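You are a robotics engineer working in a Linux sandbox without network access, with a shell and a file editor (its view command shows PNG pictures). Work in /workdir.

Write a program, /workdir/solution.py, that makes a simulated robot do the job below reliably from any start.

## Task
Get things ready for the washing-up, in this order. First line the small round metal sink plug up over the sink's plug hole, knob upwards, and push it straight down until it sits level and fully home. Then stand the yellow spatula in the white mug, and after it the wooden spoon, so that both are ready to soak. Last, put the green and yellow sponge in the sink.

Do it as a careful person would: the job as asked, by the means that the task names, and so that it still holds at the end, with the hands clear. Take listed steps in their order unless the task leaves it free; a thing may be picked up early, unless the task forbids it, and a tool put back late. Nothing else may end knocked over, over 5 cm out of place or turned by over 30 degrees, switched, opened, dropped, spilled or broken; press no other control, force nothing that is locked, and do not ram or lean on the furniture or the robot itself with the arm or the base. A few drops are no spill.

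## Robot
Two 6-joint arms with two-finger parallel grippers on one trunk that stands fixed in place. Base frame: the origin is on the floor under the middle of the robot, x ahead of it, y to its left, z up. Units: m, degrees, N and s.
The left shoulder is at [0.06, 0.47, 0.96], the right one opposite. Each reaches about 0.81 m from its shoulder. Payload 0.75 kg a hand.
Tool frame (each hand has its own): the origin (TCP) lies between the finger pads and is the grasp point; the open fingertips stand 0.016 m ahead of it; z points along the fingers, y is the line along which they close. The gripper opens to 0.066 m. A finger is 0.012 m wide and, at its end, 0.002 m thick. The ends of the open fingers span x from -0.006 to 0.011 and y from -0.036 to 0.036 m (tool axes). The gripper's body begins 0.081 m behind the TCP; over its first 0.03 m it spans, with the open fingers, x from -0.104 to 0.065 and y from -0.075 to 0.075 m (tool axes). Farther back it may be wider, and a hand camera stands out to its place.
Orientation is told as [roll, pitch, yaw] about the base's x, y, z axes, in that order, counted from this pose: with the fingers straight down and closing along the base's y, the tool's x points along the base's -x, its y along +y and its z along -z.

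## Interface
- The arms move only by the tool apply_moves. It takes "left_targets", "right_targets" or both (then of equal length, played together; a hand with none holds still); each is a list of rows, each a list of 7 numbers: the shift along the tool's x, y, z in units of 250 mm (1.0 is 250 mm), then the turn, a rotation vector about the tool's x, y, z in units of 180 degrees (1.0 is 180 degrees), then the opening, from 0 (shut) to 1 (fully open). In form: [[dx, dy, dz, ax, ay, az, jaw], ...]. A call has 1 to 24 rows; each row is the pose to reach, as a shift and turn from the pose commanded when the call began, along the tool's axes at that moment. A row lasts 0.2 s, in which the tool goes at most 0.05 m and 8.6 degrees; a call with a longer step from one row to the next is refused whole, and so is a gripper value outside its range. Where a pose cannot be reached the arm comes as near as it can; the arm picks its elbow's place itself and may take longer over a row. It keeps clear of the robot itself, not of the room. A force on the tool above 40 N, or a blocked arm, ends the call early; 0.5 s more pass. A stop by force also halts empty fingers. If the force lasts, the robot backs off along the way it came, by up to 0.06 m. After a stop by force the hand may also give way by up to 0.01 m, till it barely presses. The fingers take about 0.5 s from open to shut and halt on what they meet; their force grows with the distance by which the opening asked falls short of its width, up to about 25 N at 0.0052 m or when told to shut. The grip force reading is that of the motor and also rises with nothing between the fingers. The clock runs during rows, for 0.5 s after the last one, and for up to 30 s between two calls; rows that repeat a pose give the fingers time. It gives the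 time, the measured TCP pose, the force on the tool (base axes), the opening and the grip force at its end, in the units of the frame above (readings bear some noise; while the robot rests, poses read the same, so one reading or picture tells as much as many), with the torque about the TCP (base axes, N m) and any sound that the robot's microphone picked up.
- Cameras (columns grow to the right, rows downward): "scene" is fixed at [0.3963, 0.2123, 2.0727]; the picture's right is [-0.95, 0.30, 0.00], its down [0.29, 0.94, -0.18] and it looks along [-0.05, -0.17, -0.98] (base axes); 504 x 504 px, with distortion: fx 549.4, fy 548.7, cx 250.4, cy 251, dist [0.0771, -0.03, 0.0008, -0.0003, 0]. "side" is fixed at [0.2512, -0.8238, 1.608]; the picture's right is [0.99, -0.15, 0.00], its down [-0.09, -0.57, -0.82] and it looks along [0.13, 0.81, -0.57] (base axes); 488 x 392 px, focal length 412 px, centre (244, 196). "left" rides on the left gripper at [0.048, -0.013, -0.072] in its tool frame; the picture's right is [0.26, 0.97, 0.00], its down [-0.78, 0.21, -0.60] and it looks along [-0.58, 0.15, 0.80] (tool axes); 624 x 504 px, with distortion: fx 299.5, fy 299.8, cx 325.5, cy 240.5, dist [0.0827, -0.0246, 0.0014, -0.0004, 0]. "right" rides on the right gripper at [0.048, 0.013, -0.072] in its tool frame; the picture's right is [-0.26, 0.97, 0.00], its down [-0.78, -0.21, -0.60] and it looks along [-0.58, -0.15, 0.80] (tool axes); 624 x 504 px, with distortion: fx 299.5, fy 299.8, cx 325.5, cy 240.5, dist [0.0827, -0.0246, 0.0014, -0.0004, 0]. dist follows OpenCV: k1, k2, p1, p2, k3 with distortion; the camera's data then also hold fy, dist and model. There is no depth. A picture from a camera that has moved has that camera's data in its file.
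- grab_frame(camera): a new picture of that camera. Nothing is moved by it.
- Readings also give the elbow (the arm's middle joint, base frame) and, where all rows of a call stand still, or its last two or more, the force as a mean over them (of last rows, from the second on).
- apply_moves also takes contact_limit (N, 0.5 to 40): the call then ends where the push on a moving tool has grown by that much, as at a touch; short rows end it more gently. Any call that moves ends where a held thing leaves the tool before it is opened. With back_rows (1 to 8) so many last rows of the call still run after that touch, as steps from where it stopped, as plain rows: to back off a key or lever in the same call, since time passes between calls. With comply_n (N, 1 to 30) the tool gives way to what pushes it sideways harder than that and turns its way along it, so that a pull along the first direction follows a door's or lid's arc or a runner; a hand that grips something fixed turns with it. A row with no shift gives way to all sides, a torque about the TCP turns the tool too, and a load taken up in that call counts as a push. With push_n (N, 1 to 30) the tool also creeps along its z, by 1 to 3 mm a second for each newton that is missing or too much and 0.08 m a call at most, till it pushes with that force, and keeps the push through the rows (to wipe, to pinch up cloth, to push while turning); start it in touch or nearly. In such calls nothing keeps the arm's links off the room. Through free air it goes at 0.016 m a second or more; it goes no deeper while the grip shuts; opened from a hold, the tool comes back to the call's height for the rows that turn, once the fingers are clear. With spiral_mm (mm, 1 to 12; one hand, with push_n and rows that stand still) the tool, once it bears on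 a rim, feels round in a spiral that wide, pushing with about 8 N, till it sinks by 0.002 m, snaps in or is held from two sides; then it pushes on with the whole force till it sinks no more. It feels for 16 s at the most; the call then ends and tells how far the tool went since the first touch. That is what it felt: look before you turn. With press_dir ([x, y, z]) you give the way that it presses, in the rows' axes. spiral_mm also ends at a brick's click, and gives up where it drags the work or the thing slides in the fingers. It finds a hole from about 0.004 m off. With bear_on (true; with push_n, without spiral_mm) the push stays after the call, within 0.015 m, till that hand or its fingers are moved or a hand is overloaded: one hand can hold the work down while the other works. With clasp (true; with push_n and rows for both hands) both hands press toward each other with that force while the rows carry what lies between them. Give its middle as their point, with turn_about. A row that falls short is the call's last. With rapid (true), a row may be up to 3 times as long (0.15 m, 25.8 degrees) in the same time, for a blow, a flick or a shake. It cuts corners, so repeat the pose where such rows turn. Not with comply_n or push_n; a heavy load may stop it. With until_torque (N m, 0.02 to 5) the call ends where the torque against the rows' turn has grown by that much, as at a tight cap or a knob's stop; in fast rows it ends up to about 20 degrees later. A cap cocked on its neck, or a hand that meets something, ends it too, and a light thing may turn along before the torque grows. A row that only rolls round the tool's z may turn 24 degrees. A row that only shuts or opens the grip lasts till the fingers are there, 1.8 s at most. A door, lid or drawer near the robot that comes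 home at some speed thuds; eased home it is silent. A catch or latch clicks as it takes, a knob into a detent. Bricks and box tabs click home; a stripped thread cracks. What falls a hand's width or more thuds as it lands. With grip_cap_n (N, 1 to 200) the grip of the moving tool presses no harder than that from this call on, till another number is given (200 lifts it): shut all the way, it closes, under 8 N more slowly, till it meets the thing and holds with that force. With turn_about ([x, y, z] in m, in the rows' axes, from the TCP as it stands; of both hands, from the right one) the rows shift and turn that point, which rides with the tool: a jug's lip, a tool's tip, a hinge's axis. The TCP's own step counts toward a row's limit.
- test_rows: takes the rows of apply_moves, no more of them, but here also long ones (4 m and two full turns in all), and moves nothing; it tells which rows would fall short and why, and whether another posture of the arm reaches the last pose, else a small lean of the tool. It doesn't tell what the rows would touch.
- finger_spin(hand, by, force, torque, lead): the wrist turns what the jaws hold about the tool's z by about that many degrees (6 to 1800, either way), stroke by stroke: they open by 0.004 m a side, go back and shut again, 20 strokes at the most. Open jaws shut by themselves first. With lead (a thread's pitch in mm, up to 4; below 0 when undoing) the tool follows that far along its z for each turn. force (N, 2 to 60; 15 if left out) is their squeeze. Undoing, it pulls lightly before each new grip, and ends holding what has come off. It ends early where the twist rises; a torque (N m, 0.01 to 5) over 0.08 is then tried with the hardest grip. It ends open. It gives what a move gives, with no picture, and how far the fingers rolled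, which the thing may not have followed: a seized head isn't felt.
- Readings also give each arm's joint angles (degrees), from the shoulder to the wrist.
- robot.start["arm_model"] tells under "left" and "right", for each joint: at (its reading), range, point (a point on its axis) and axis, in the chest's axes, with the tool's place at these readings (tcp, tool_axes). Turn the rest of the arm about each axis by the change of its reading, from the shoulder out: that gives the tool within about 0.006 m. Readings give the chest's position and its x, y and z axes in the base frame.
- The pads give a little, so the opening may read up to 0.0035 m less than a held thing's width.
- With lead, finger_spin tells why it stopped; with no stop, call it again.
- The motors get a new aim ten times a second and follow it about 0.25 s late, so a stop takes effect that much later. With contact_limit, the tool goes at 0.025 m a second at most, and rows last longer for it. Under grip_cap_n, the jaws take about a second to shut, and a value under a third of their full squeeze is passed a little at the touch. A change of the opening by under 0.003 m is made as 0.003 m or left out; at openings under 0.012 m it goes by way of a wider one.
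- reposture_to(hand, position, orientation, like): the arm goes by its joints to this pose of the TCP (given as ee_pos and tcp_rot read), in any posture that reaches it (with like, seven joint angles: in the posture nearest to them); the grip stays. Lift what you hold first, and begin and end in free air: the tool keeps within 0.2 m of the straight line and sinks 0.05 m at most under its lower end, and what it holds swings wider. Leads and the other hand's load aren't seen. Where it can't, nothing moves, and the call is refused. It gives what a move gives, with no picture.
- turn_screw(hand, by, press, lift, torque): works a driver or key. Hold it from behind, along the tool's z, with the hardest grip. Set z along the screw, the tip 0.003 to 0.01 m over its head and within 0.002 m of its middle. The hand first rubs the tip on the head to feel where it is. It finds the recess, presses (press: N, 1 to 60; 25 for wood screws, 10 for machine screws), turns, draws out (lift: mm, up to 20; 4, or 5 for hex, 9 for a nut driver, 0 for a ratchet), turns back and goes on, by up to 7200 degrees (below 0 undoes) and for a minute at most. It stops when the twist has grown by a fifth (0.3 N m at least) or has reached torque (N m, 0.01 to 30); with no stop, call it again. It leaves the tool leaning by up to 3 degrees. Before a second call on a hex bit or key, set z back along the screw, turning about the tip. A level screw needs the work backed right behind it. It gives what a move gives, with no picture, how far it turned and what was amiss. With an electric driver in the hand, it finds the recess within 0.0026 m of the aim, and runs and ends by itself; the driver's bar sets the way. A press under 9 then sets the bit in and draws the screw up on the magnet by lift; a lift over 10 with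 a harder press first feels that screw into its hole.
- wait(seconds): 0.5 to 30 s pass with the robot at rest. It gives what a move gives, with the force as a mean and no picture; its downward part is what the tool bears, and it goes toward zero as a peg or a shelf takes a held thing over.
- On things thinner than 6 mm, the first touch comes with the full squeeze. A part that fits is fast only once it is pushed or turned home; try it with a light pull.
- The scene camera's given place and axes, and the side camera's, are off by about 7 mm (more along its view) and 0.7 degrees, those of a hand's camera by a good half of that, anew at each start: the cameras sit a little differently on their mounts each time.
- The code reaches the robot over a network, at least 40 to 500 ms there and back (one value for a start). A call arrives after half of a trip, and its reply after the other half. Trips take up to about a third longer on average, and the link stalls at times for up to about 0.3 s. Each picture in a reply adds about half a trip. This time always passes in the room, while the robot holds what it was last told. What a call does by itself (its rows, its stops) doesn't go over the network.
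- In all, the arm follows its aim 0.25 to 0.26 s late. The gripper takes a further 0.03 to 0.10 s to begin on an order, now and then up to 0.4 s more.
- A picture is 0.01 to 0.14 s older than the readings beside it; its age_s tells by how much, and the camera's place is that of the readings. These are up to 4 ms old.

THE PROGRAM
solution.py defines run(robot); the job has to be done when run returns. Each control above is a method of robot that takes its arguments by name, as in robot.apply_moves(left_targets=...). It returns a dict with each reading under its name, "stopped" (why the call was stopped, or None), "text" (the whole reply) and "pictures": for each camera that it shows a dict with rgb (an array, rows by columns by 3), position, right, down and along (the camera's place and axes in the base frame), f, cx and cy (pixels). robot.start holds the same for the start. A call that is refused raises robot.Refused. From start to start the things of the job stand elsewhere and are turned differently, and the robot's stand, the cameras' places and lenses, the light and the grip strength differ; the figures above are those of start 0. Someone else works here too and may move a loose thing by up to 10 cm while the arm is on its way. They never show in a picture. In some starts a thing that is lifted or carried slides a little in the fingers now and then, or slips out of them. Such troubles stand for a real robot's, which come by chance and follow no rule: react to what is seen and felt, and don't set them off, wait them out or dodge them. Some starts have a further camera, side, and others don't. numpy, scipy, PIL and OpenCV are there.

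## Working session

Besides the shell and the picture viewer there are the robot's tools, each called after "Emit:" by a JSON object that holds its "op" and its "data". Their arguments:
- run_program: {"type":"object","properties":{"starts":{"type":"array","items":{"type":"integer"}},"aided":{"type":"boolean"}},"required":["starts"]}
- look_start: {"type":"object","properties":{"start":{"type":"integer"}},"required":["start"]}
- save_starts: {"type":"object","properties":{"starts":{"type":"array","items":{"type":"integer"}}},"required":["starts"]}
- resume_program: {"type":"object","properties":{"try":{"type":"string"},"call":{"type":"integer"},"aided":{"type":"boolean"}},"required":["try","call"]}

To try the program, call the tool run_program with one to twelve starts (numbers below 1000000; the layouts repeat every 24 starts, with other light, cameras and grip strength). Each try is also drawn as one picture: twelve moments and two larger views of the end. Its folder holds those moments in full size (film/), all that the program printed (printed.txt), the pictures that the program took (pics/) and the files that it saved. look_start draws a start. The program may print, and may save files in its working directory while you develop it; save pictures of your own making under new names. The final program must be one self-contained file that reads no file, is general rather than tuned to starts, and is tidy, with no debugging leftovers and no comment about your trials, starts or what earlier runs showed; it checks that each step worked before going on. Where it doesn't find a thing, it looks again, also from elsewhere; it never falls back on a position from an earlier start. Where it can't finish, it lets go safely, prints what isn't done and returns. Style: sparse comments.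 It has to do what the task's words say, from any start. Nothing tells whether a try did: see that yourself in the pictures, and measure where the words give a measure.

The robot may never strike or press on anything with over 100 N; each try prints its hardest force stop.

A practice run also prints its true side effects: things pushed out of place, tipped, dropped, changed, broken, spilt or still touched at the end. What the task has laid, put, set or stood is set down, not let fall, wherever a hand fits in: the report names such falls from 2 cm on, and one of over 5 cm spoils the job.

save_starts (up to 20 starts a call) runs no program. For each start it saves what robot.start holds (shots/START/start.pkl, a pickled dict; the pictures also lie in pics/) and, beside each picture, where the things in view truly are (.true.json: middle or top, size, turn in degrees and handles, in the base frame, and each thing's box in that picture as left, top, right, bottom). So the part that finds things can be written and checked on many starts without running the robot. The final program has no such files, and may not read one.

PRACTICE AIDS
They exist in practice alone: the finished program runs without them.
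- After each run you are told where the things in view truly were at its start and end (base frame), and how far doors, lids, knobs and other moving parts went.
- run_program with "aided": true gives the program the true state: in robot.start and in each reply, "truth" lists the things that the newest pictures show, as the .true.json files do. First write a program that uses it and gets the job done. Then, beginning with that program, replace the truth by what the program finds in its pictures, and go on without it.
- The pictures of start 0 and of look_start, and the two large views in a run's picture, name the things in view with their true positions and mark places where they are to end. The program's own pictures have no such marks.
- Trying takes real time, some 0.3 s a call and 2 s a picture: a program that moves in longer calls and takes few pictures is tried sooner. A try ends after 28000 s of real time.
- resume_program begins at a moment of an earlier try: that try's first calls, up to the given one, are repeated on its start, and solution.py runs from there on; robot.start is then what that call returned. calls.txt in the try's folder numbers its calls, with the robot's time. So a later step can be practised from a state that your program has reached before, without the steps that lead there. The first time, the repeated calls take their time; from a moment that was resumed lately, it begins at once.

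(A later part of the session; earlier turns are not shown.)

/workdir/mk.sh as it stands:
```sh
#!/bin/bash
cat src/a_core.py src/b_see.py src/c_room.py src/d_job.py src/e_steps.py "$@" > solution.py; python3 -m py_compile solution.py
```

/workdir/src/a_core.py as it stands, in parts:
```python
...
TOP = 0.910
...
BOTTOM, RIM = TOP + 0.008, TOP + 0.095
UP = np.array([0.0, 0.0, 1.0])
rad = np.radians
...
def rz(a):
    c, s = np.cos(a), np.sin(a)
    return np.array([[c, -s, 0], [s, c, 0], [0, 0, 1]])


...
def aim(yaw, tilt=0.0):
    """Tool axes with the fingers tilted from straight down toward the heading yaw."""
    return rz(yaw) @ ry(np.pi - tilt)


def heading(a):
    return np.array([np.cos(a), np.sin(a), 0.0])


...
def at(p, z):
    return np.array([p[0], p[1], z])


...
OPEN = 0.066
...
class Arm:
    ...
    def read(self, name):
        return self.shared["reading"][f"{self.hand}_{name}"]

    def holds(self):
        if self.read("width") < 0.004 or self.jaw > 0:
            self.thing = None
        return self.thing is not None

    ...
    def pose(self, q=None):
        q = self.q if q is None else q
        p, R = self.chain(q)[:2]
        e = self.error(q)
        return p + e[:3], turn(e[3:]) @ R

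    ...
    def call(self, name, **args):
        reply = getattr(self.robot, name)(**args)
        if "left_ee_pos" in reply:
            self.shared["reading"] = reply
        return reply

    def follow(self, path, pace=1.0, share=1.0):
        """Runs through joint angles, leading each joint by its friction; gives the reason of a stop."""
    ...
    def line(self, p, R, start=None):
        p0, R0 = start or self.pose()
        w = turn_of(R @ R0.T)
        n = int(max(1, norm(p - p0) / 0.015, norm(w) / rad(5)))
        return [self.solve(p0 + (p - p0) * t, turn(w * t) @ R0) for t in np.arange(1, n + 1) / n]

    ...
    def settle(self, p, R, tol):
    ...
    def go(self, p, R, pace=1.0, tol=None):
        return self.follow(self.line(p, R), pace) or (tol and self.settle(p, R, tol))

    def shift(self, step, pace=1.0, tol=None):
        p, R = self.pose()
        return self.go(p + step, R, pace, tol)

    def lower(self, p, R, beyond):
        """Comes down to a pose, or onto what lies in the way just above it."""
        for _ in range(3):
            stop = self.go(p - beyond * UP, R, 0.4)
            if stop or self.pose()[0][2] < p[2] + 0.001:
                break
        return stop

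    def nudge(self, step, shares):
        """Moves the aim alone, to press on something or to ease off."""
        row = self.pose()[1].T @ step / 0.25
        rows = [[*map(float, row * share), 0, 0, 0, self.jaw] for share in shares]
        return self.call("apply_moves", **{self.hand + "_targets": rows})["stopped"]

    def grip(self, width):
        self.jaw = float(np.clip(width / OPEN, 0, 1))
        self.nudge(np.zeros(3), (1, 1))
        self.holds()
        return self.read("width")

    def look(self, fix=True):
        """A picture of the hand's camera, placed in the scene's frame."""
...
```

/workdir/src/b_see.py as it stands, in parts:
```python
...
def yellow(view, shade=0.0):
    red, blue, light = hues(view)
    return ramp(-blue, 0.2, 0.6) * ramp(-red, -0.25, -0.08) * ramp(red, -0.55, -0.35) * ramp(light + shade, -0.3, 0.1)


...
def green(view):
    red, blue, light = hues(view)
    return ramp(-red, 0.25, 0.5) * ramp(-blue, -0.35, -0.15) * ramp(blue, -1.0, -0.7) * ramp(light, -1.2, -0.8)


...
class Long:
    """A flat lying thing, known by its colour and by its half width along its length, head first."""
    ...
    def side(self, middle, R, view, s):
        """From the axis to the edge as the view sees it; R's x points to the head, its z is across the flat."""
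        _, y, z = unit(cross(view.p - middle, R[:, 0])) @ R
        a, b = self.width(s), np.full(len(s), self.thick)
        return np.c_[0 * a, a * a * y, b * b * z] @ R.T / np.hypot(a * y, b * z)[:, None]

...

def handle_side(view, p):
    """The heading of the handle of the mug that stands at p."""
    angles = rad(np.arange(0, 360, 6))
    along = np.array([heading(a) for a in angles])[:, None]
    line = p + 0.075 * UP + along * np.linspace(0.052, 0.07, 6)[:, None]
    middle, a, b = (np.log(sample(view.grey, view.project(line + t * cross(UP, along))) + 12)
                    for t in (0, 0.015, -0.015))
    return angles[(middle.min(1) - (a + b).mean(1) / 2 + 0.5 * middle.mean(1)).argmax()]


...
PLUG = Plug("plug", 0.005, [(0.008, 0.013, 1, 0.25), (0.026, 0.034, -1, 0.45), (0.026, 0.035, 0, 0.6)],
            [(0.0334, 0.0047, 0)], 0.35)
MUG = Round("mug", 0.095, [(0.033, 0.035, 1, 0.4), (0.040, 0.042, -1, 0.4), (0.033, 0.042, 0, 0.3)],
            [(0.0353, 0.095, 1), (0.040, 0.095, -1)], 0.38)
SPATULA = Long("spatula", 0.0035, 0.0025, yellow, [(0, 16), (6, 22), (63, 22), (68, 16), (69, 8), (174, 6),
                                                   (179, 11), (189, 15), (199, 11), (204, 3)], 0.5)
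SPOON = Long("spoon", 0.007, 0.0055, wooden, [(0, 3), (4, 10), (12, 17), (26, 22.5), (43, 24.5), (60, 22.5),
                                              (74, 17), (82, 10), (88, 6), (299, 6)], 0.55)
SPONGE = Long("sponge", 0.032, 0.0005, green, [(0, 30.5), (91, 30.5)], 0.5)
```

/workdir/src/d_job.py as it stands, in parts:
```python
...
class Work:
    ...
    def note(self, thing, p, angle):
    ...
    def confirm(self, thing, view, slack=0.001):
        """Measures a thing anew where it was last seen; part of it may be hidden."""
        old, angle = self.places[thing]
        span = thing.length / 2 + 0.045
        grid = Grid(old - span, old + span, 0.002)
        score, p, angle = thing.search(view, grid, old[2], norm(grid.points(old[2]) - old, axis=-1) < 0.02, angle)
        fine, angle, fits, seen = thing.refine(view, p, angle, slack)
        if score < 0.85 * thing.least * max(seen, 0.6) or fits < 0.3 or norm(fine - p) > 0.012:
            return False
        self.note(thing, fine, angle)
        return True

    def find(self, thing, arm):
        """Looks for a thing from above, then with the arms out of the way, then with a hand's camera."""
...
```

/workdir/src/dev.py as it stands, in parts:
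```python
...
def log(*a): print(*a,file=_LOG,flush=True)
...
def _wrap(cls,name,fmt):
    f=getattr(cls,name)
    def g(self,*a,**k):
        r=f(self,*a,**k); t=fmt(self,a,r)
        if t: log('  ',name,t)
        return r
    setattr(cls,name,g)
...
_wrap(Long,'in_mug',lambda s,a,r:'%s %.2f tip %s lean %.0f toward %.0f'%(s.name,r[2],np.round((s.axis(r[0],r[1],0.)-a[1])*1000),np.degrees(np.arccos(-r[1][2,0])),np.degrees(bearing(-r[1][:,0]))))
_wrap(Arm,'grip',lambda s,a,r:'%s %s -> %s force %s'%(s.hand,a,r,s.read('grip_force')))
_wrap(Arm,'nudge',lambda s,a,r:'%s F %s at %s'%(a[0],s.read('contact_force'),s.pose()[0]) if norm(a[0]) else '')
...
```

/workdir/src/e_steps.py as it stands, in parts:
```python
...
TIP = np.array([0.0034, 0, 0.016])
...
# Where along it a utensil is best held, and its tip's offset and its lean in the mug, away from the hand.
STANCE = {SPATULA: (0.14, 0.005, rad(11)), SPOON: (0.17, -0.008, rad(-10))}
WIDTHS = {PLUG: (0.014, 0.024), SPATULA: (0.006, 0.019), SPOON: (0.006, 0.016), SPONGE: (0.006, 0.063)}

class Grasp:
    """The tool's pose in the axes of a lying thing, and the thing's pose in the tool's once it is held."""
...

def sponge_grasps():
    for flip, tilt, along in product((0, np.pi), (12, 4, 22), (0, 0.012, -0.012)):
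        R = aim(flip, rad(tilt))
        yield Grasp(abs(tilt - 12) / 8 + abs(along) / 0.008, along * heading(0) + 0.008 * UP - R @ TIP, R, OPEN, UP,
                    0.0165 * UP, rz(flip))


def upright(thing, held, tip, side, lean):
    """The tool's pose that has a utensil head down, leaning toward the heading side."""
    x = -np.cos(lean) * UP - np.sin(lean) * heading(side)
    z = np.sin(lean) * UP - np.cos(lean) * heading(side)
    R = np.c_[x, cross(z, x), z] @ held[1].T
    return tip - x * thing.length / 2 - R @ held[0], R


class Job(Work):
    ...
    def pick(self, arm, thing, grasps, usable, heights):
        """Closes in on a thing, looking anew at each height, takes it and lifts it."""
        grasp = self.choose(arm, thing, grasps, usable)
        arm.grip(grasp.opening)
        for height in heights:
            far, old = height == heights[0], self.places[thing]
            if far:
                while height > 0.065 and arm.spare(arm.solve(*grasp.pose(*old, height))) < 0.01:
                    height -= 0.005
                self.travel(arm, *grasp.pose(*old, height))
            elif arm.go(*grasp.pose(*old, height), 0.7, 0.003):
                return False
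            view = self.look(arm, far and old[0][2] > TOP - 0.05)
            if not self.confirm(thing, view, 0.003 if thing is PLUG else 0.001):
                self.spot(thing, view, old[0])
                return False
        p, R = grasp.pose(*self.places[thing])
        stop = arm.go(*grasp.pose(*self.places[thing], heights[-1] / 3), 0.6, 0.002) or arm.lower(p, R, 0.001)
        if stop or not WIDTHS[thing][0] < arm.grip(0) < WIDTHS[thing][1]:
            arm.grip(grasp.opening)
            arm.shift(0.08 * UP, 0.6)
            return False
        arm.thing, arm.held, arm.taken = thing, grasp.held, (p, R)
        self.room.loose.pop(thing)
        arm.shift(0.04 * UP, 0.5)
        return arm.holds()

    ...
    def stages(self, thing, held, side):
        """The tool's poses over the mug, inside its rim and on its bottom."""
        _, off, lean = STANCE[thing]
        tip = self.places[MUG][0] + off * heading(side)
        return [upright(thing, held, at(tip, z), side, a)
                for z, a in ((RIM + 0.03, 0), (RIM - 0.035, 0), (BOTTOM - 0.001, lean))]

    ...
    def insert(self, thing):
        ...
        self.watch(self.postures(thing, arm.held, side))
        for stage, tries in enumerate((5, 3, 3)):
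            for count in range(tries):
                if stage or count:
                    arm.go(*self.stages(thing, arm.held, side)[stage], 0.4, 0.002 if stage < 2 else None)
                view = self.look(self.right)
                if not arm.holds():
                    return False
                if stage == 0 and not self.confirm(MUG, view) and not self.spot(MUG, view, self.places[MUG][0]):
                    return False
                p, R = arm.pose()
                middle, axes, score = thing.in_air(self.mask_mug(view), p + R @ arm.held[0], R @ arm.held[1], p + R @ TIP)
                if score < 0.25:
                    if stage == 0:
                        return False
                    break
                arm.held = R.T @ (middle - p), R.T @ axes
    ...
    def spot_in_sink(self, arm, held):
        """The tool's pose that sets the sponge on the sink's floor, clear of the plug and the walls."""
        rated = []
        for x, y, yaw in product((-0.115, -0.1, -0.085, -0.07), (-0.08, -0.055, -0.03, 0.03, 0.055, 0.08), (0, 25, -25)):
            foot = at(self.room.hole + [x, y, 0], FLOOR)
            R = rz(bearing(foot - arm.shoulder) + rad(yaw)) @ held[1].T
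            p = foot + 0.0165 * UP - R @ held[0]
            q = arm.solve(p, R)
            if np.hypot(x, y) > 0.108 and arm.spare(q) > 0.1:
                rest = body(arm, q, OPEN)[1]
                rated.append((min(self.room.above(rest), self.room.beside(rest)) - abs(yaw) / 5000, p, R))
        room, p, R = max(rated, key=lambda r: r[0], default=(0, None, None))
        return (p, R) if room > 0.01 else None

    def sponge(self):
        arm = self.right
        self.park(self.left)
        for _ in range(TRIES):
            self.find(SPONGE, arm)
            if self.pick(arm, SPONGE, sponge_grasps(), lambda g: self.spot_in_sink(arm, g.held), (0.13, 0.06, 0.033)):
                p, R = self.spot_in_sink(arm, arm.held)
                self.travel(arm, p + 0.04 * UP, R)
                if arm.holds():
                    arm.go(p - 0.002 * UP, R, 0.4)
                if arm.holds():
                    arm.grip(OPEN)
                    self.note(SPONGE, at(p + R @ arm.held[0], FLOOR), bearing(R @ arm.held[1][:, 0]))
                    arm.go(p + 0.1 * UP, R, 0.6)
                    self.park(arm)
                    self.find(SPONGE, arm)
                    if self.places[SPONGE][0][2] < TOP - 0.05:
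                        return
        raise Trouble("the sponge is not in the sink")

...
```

```bash
cd /workdir && python3 - <<'E'
def sub(f,*pairs):
    s=open(f).read()
    for a,b in zip(pairs[::2],pairs[1::2]):
        assert s.count(a)==1,(f,a,s.count(a))
        s=s.replace(a,b)
    open(f,'w').write(s)
sub('src/a_core.py',
'''        return self.follow(self.line(p, R), pace) or (tol and self.settle(p, R, tol))
''','''        for _ in range(3):
            stop = self.follow(self.line(p, R), pace) or (tol and self.settle(p, R, tol))
            if not (stop and "left the tool" in stop and self.holds()):
                break
        return stop
''',
'''            if stop or self.pose()[0][2] < p[2] + 0.001:
''','''            if stop or self.pose()[0][2] < p[2] + 0.002:
''',
'''    def grip(self, width):
        self.jaw = float(np.clip(width / OPEN, 0, 1))
        self.nudge(np.zeros(3), (1, 1))
        self.holds()
''','''    def grip(self, width, force=200):
        self.jaw = float(np.clip(width / OPEN, 0, 1))
        for _ in range(4):
            before = self.read("width")
            self.call("apply_moves", grip_cap_n=force, **{self.hand + "_targets": [[0] * 6 + [self.jaw]] * 2})
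            if min(abs(self.read("width") - before), abs(self.read("width") - width)) < 0.002:
                break
        self.holds()
''')
sub('src/b_see.py',
'''def handle_side(view, p):''','''class Sponge(Long):
    """Lies with its green or its yellow face up, or stands on its side."""

    def __init__(self):
        flat, on_side = [(0, 30.5), (91, 30.5)], [(0, 16.5), (91, 16.5)]
        super().__init__("sponge", 0.032, 0.0005, green, flat, 0.6)
        self.looks = [Long(self.name, height, self.thick, colour, table, self.least) for height, colour, table in (
            (0.032, green, flat), (0.032, lambda view: yellow(view, 0.8), flat),
            (0.058, lambda view: np.minimum(1, green(view) + yellow(view, 0.8)), on_side))]

    def search(self, *args):
        return max((look.search(*args) for look in self.looks), key=lambda found: found[0])

    def refine(self, *args):
        return max((look.refine(*args) for look in self.looks), key=lambda found: found[2])


def handle_side(view, p):''',
'''SPONGE = Long("sponge", 0.032, 0.0005, green, [(0, 30.5), (91, 30.5)], 0.5)''','''SPONGE = Sponge()''')
sub('src/d_job.py',
'''        self.note(thing, fine, angle)
        return True

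    def find''','''        self.note(thing, fine if isinstance(thing, Round) else at(fine, old[2]), angle)
        return True

    def find''')
sub('src/e_steps.py',
'''STANCE = {SPATULA: (0.14, 0.005, rad(11)),''','''STANCE = {SPATULA: (0.14, 0.011, rad(9)),''',
'''WIDTHS = {PLUG: (0.014, 0.024), SPATULA: (0.006, 0.019), SPOON: (0.006, 0.016), SPONGE: (0.006, 0.063)}''',
'''# The squeeze for each thing, and the least and the greatest opening with it between the fingers.
GRIPS = {PLUG: (200, 0.014, 0.024), SPATULA: (200, 0.006, 0.019), SPOON: (200, 0.006, 0.016), SPONGE: (12, 0.008, 0.055)}''',
'''def sponge_grasps():
    for flip, tilt, along in product((0, np.pi), (12, 4, 22), (0, 0.012, -0.012)):
        R = aim(flip, rad(tilt))
        yield Grasp(abs(tilt - 12) / 8 + abs(along) / 0.008, along * heading(0) + 0.008 * UP - R @ TIP, R, OPEN, UP,
                    0.0165 * UP, rz(flip))
''','''def sponge_grasps(angle):
    """The sponge is as wide as the open hand: one finger comes down on its edge and tips it onto its side."""
    inward = heading(np.pi / 2) * np.sign(np.cos(angle + np.pi / 2) + 1e-9)
    for flip, tilt, along in product((0, np.pi), (12, 4, 22), (0, 0.012, -0.012)):
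        R, spot = aim(flip, rad(tilt)), 0.002 * inward
        yield Grasp(abs(tilt - 12) / 8 + abs(along) / 0.008, spot + along * heading(0) + 0.005 * UP - R @ TIP, R, OPEN,
                    UP - 0.25 * inward, spot + 0.033 * UP, rz(flip))
''',
'''        if stop or not WIDTHS[thing][0] < arm.grip(0) < WIDTHS[thing][1]:
''','''        force, least, most = GRIPS[thing]
        if stop or not least < arm.grip(0, force) < most:
''',
'''        arm.shift(0.04 * UP, 0.5)
''','''        arm.shift(0.045 * UP, 0.5)
''',
'''        return [upright(thing, held, at(tip, z), side, a)
                for z, a in ((RIM + 0.03, 0), (RIM - 0.035, 0), (BOTTOM - 0.001, lean))]''',
'''        return [upright(thing, held, tip + (z - TOP) * UP, side, a)
                for z, a in ((RIM + 0.03, 0), (RIM - 0.035, 0), (BOTTOM - 0.002, lean))]''',
'''not self.confirm(MUG, view) and''','''not self.confirm(MUG, view, 0.004) and''',
'''            p = foot + 0.0165 * UP - R @ held[0]''','''            p = foot + 0.034 * UP - R @ held[0]''',
'''            if self.pick(arm, SPONGE, sponge_grasps(), lambda g: self.spot_in_sink(arm, g.held), (0.13, 0.06, 0.033)):''',
'''            if self.pick(arm, SPONGE, sponge_grasps(self.places[SPONGE][1]), lambda g: self.spot_in_sink(arm, g.held),
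                         (0.13, 0.07, 0.036)):''',
'''                    arm.go(p - 0.002 * UP, R, 0.4)
''','''                    arm.lower(p, R, 0)
''')
s=open('src/dev.py').read()
s=s.replace("_wrap(Arm,'grip',lambda s,a,r:'%s %s -> %s force %s'%(s.hand,a,r,s.read('grip_force')))","_wrap(Arm,'grip',lambda s,a,r:'%s %s -> %s force %s'%(s.hand,a,r,s.read('grip_force')) if a[0]<0.06 else '')")
s+='''
import atexit as _ae
_run=run
def run(robot):
    t=_time.process_time(); _run(robot); log('cpu',_time.process_time()-t)
'''
open('src/dev.py','w').write(s)
E
./mk.sh src/dev.py; python3 u4.py 2>&1 | tail -3
```

```text
    g=W.choose(A,th,W.knob_grasps(A,tilt) if th is PLUG else sponge_grasps() if th is SPONGE else handle_grasps(th),bool if th is PLUG else (lambda g:W.spot_in_sink(A,g.held)) if th is SPONGE else lambda g:W.side_for(th,g.held) is not None)
                                                             ~~~~~~~~~~~~~^^
TypeError: sponge_grasps() missing 1 required positional argument: 'angle'
```

Emit:
{"op": "run_program", "data": {"starts": [1,8,23,19], "aided": true}}

```text
start 1: the program ran to its end; ended at 332 s after 169 calls; force stops 0; side effects: none; picture: runs/024_start1/film.png
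truly, at the start (base frame, m): plug middle [0.366, -0.044, 0.923], turned -105.0 degrees; kitchen sink plug hole top [0.673, -0.161, 0.74], turned -90.0 degrees; spatula middle [0.486, 0.394, 0.913], turned -180.0 degrees; mug middle [0.52, 0.189, 0.957], turned 123.0 degrees; wooden spoon middle [0.361, 0.181, 0.918], turned 90.0 degrees; sponge middle [0.366, -0.314, 0.926]; sink bowl inside top [0.643, -0.161, 0.74], turned -90.0 degrees
truly, at the end (base frame, m): plug middle [0.675, -0.159, 0.753], turned -125.0 degrees; kitchen sink plug hole top [0.673, -0.161, 0.74], turned -90.0 degrees; spatula middle [0.563, 0.166, 1.011], turned -13.0 degrees; mug middle [0.52, 0.189, 0.957], turned 123.0 degrees; wooden spoon middle [0.49, 0.179, 1.064], turned -8.0 degrees; sponge middle [0.577, -0.216, 0.773]; sink bowl inside top [0.643, -0.161, 0.74], turned -90.0 degrees; milk pan middle [0.464, -0.782, 1.007], turned 160.0 degrees
truly, parts that move: kettle switch turns from 0 (shut) to 14 (open) degrees: 0 at the start, 0 to 0 on the way, 0 at the end; top kitchen unit drawer slides from 0 (shut) to 475 (open) mm: 0 at the start, 0 to 0 on the way, 0 at the end; tap spout turns from 0 (shut) to 60 (open) degrees: 0 at the start, 0 to 0 on the way, 0 at the end; tap lever turns from 0 (shut) to 40 (open) degrees: 0 at the start, 0 to 0 on the way, 0 at the end; second kitchen unit drawer slides from 0 (shut) to 475 (open) mm: 0 at the start, 0 to 0 on the way, 0 at the end; kitchen unit sink cupboard door turns from 0 (shut) to 94 (open) degrees: 0 at the start, 0 to 0 on the way, 0 at the end; kettle lid turns from 0 (shut) to 82 (open) degrees: -0 at the start, -0 to -0 on the way, -0 at the end; wall cupboard light button slides from 0 (shut) to 2 (open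) mm: -0 at the start, -0 to -0 on the way, -0 at the end
All done.

start 8: the program ran to its end; ended at 330 s after 208 calls; force stops 0; side effects: none; picture: runs/024_start8/film.png
truly, at the start (base frame, m): plug middle [0.321, -0.181, 0.923], turned -91.0 degrees; kitchen sink plug hole top [0.623, -0.261, 0.74], turned -90.0 degrees; spatula middle [0.4, 0.217, 0.913], turned -90.0 degrees; mug middle [0.485, 0.136, 0.957], turned -102.0 degrees; wooden spoon middle [0.33, 0.1, 0.918], turned -90.0 degrees; sponge middle [0.317, -0.344, 0.926]; sink bowl inside top [0.593, -0.261, 0.74], turned -90.0 degrees
truly, at the end (base frame, m): plug middle [0.62, -0.261, 0.753], turned -128.0 degrees; kitchen sink plug hole top [0.623, -0.261, 0.74], turned -90.0 degrees; spatula middle [0.524, 0.152, 1.015], turned -2.0 degrees; mug middle [0.485, 0.136, 0.957], turned -102.0 degrees; wooden spoon middle [0.44, 0.161, 1.059], turned -11.0 degrees; sponge middle [0.52, -0.316, 0.773]; sink bowl inside top [0.593, -0.261, 0.74], turned -90.0 degrees
truly, parts that move: kettle switch turns from 0 (shut) to 14 (open) degrees: 0 at the start, 0 to 0 on the way, 0 at the end; top kitchen unit drawer slides from 0 (shut) to 475 (open) mm: 0 at the start, 0 to 0 on the way, 0 at the end; kettle lid turns from 0 (shut) to 82 (open) degrees: -0 at the start, -0 to -0 on the way, -0 at the end; tap spout turns from 0 (shut) to 60 (open) degrees: 0 at the start, 0 to 0 on the way, 0 at the end; second kitchen unit drawer slides from 0 (shut) to 475 (open) mm: 0 at the start, 0 to 0 on the way, 0 at the end; tap lever turns from 0 (shut) to 40 (open) degrees: 0 at the start, 0 to 0 on the way, 0 at the end; wall cupboard light button slides from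 0 (shut) to 2 (open) mm: -0 at the start, -0 to -0 on the way, -0 at the end
Stopped: there is no room to take hold of the sponge
Not done: sponge in the sink

start 23: the program ran to its end; ended at 170 s after 84 calls; force stops 0; side effects: none; picture: runs/024_start23/film.png
truly, at the start (base frame, m): plug middle [0.323, -0.215, 0.923], turned 25.0 degrees; kitchen sink plug hole top [0.623, -0.211, 0.74], turned -90.0 degrees; spatula middle [0.37, 0.269, 0.913], turned -99.0 degrees; mug middle [0.48, 0.318, 0.957], turned 66.0 degrees; wooden spoon middle [0.406, 0.078, 0.918], turned 176.0 degrees; sponge middle [0.33, -0.396, 0.926]; sink bowl inside top [0.593, -0.211, 0.74], turned -90.0 degrees; kettle lid middle [0.671, 0.264, 1.125], turned to -0.0 degrees (shut 0.0, open 82.0); kettle switch middle [0.573, 0.212, 0.948], turned to 0.0 degrees (shut 0.0, open 14.0)
truly, at the end (base frame, m): plug middle [0.623, -0.21, 0.753], turned 3.0 degrees; kitchen sink plug hole top [0.623, -0.211, 0.74], turned -90.0 degrees; spatula middle [0.371, 0.27, 0.913], turned -100.0 degrees; mug middle [0.48, 0.318, 0.957], turned 66.0 degrees; wooden spoon middle [0.406, 0.078, 0.918], turned 176.0 degrees; sponge middle [0.33, -0.396, 0.926]; sink bowl inside top [0.593, -0.211, 0.74], turned -90.0 degrees; milk pan middle [0.414, -0.832, 1.007], turned 160.0 degrees
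truly, parts that move: kettle lid turns from 0 (shut) to 82 (open) degrees: -0 at the start, -0 to -0 on the way, -0 at the end; kettle switch turns from 0 (shut) to 14 (open) degrees: 0 at the start, 0 to 0 on the way, 0 at the end; top kitchen unit drawer slides from 0 (shut) to 475 (open) mm: 0 at the start, 0 to 0 on the way, 0 at the end; tap spout turns from 0 (shut) to 60 (open) degrees: 0 at the start, 0 to 0 on the way, 0 at the end; tap lever turns from 0 (shut) to 40 (open) degrees: 0 at the start, 0 to 0 on the way, 0 at the end; second kitchen unit drawer slides from 0 (shut) to 475 (open) mm: 0 at the start, 0 to 0 on the way, 0 at the end; kitchen unit sink cupboard door turns from 0 (shut) to 94 (open) degrees: 0 at the start, 0 to 0 on the way, 0 at the end
Stopped: there is no place from which to watch the mug
Not done: spatula in the mug, wooden spoon in the mug, sponge in the sink

start 19: the program ran to its end; ended at 173 s after 100 calls; force stops 0; side effects: none; picture: runs/024_start19/film.png
truly, at the start (base frame, m): plug middle [0.391, -0.117, 0.925], turned -180.0 degrees; kitchen sink plug hole top [0.673, -0.16, 0.74], turned -90.0 degrees; spatula middle [0.45, 0.318, 0.913], turned -90.0 degrees; mug middle [0.546, 0.303, 0.957], turned -173.0 degrees; wooden spoon middle [0.383, 0.145, 0.918], turned -93.0 degrees; sponge middle [0.379, -0.307, 0.93]; sink bowl inside top [0.643, -0.16, 0.74], turned -90.0 degrees; milk pan middle [0.464, -0.782, 1.007], turned 160.0 degrees
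truly, at the end (base frame, m): plug middle [0.674, -0.163, 0.753], turned 167.0 degrees; kitchen sink plug hole top [0.673, -0.16, 0.74], turned -90.0 degrees; spatula middle [0.451, 0.329, 0.913], turned -90.0 degrees; mug middle [0.546, 0.303, 0.957], turned -173.0 degrees; wooden spoon middle [0.383, 0.145, 0.918], turned -93.0 degrees; sponge middle [0.379, -0.307, 0.93]; sink bowl inside top [0.643, -0.16, 0.74], turned -90.0 degrees; milk pan middle [0.464, -0.782, 1.007], turned 160.0 degrees
truly, parts that move: kettle switch turns from 0 (shut) to 14 (open) degrees: 0 at the start, 0 to 0 on the way, 0 at the end; top kitchen unit drawer slides from 0 (shut) to 475 (open) mm: 0 at the start, 0 to 0 on the way, 0 at the end; tap spout turns from 0 (shut) to 60 (open) degrees: 0 at the start, 0 to 0 on the way, 0 at the end; tap lever turns from 0 (shut) to 40 (open) degrees: 0 at the start, 0 to 0 on the way, 0 at the end; second kitchen unit drawer slides from 0 (shut) to 475 (open) mm: 0 at the start, 0 to 0 on the way, 0 at the end; kitchen unit sink cupboard door turns from 0 (shut) to 94 (open) degrees: 0 at the start, 0 to 0 on the way, 0 at the end; kettle lid turns from 0 (shut) to 82 (open) degrees: -0 at the start, -0 to -0 on the way, -0 at the end; third kitchen unit drawer slides from 0 (shut) to 475 (open) mm: 0 at the start, 0 to 0 on the way, 0 at the end
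Stopped: there is no place from which to watch the mug
Not done: spatula in the mug, wooden spoon in the mug, sponge in the sink
```

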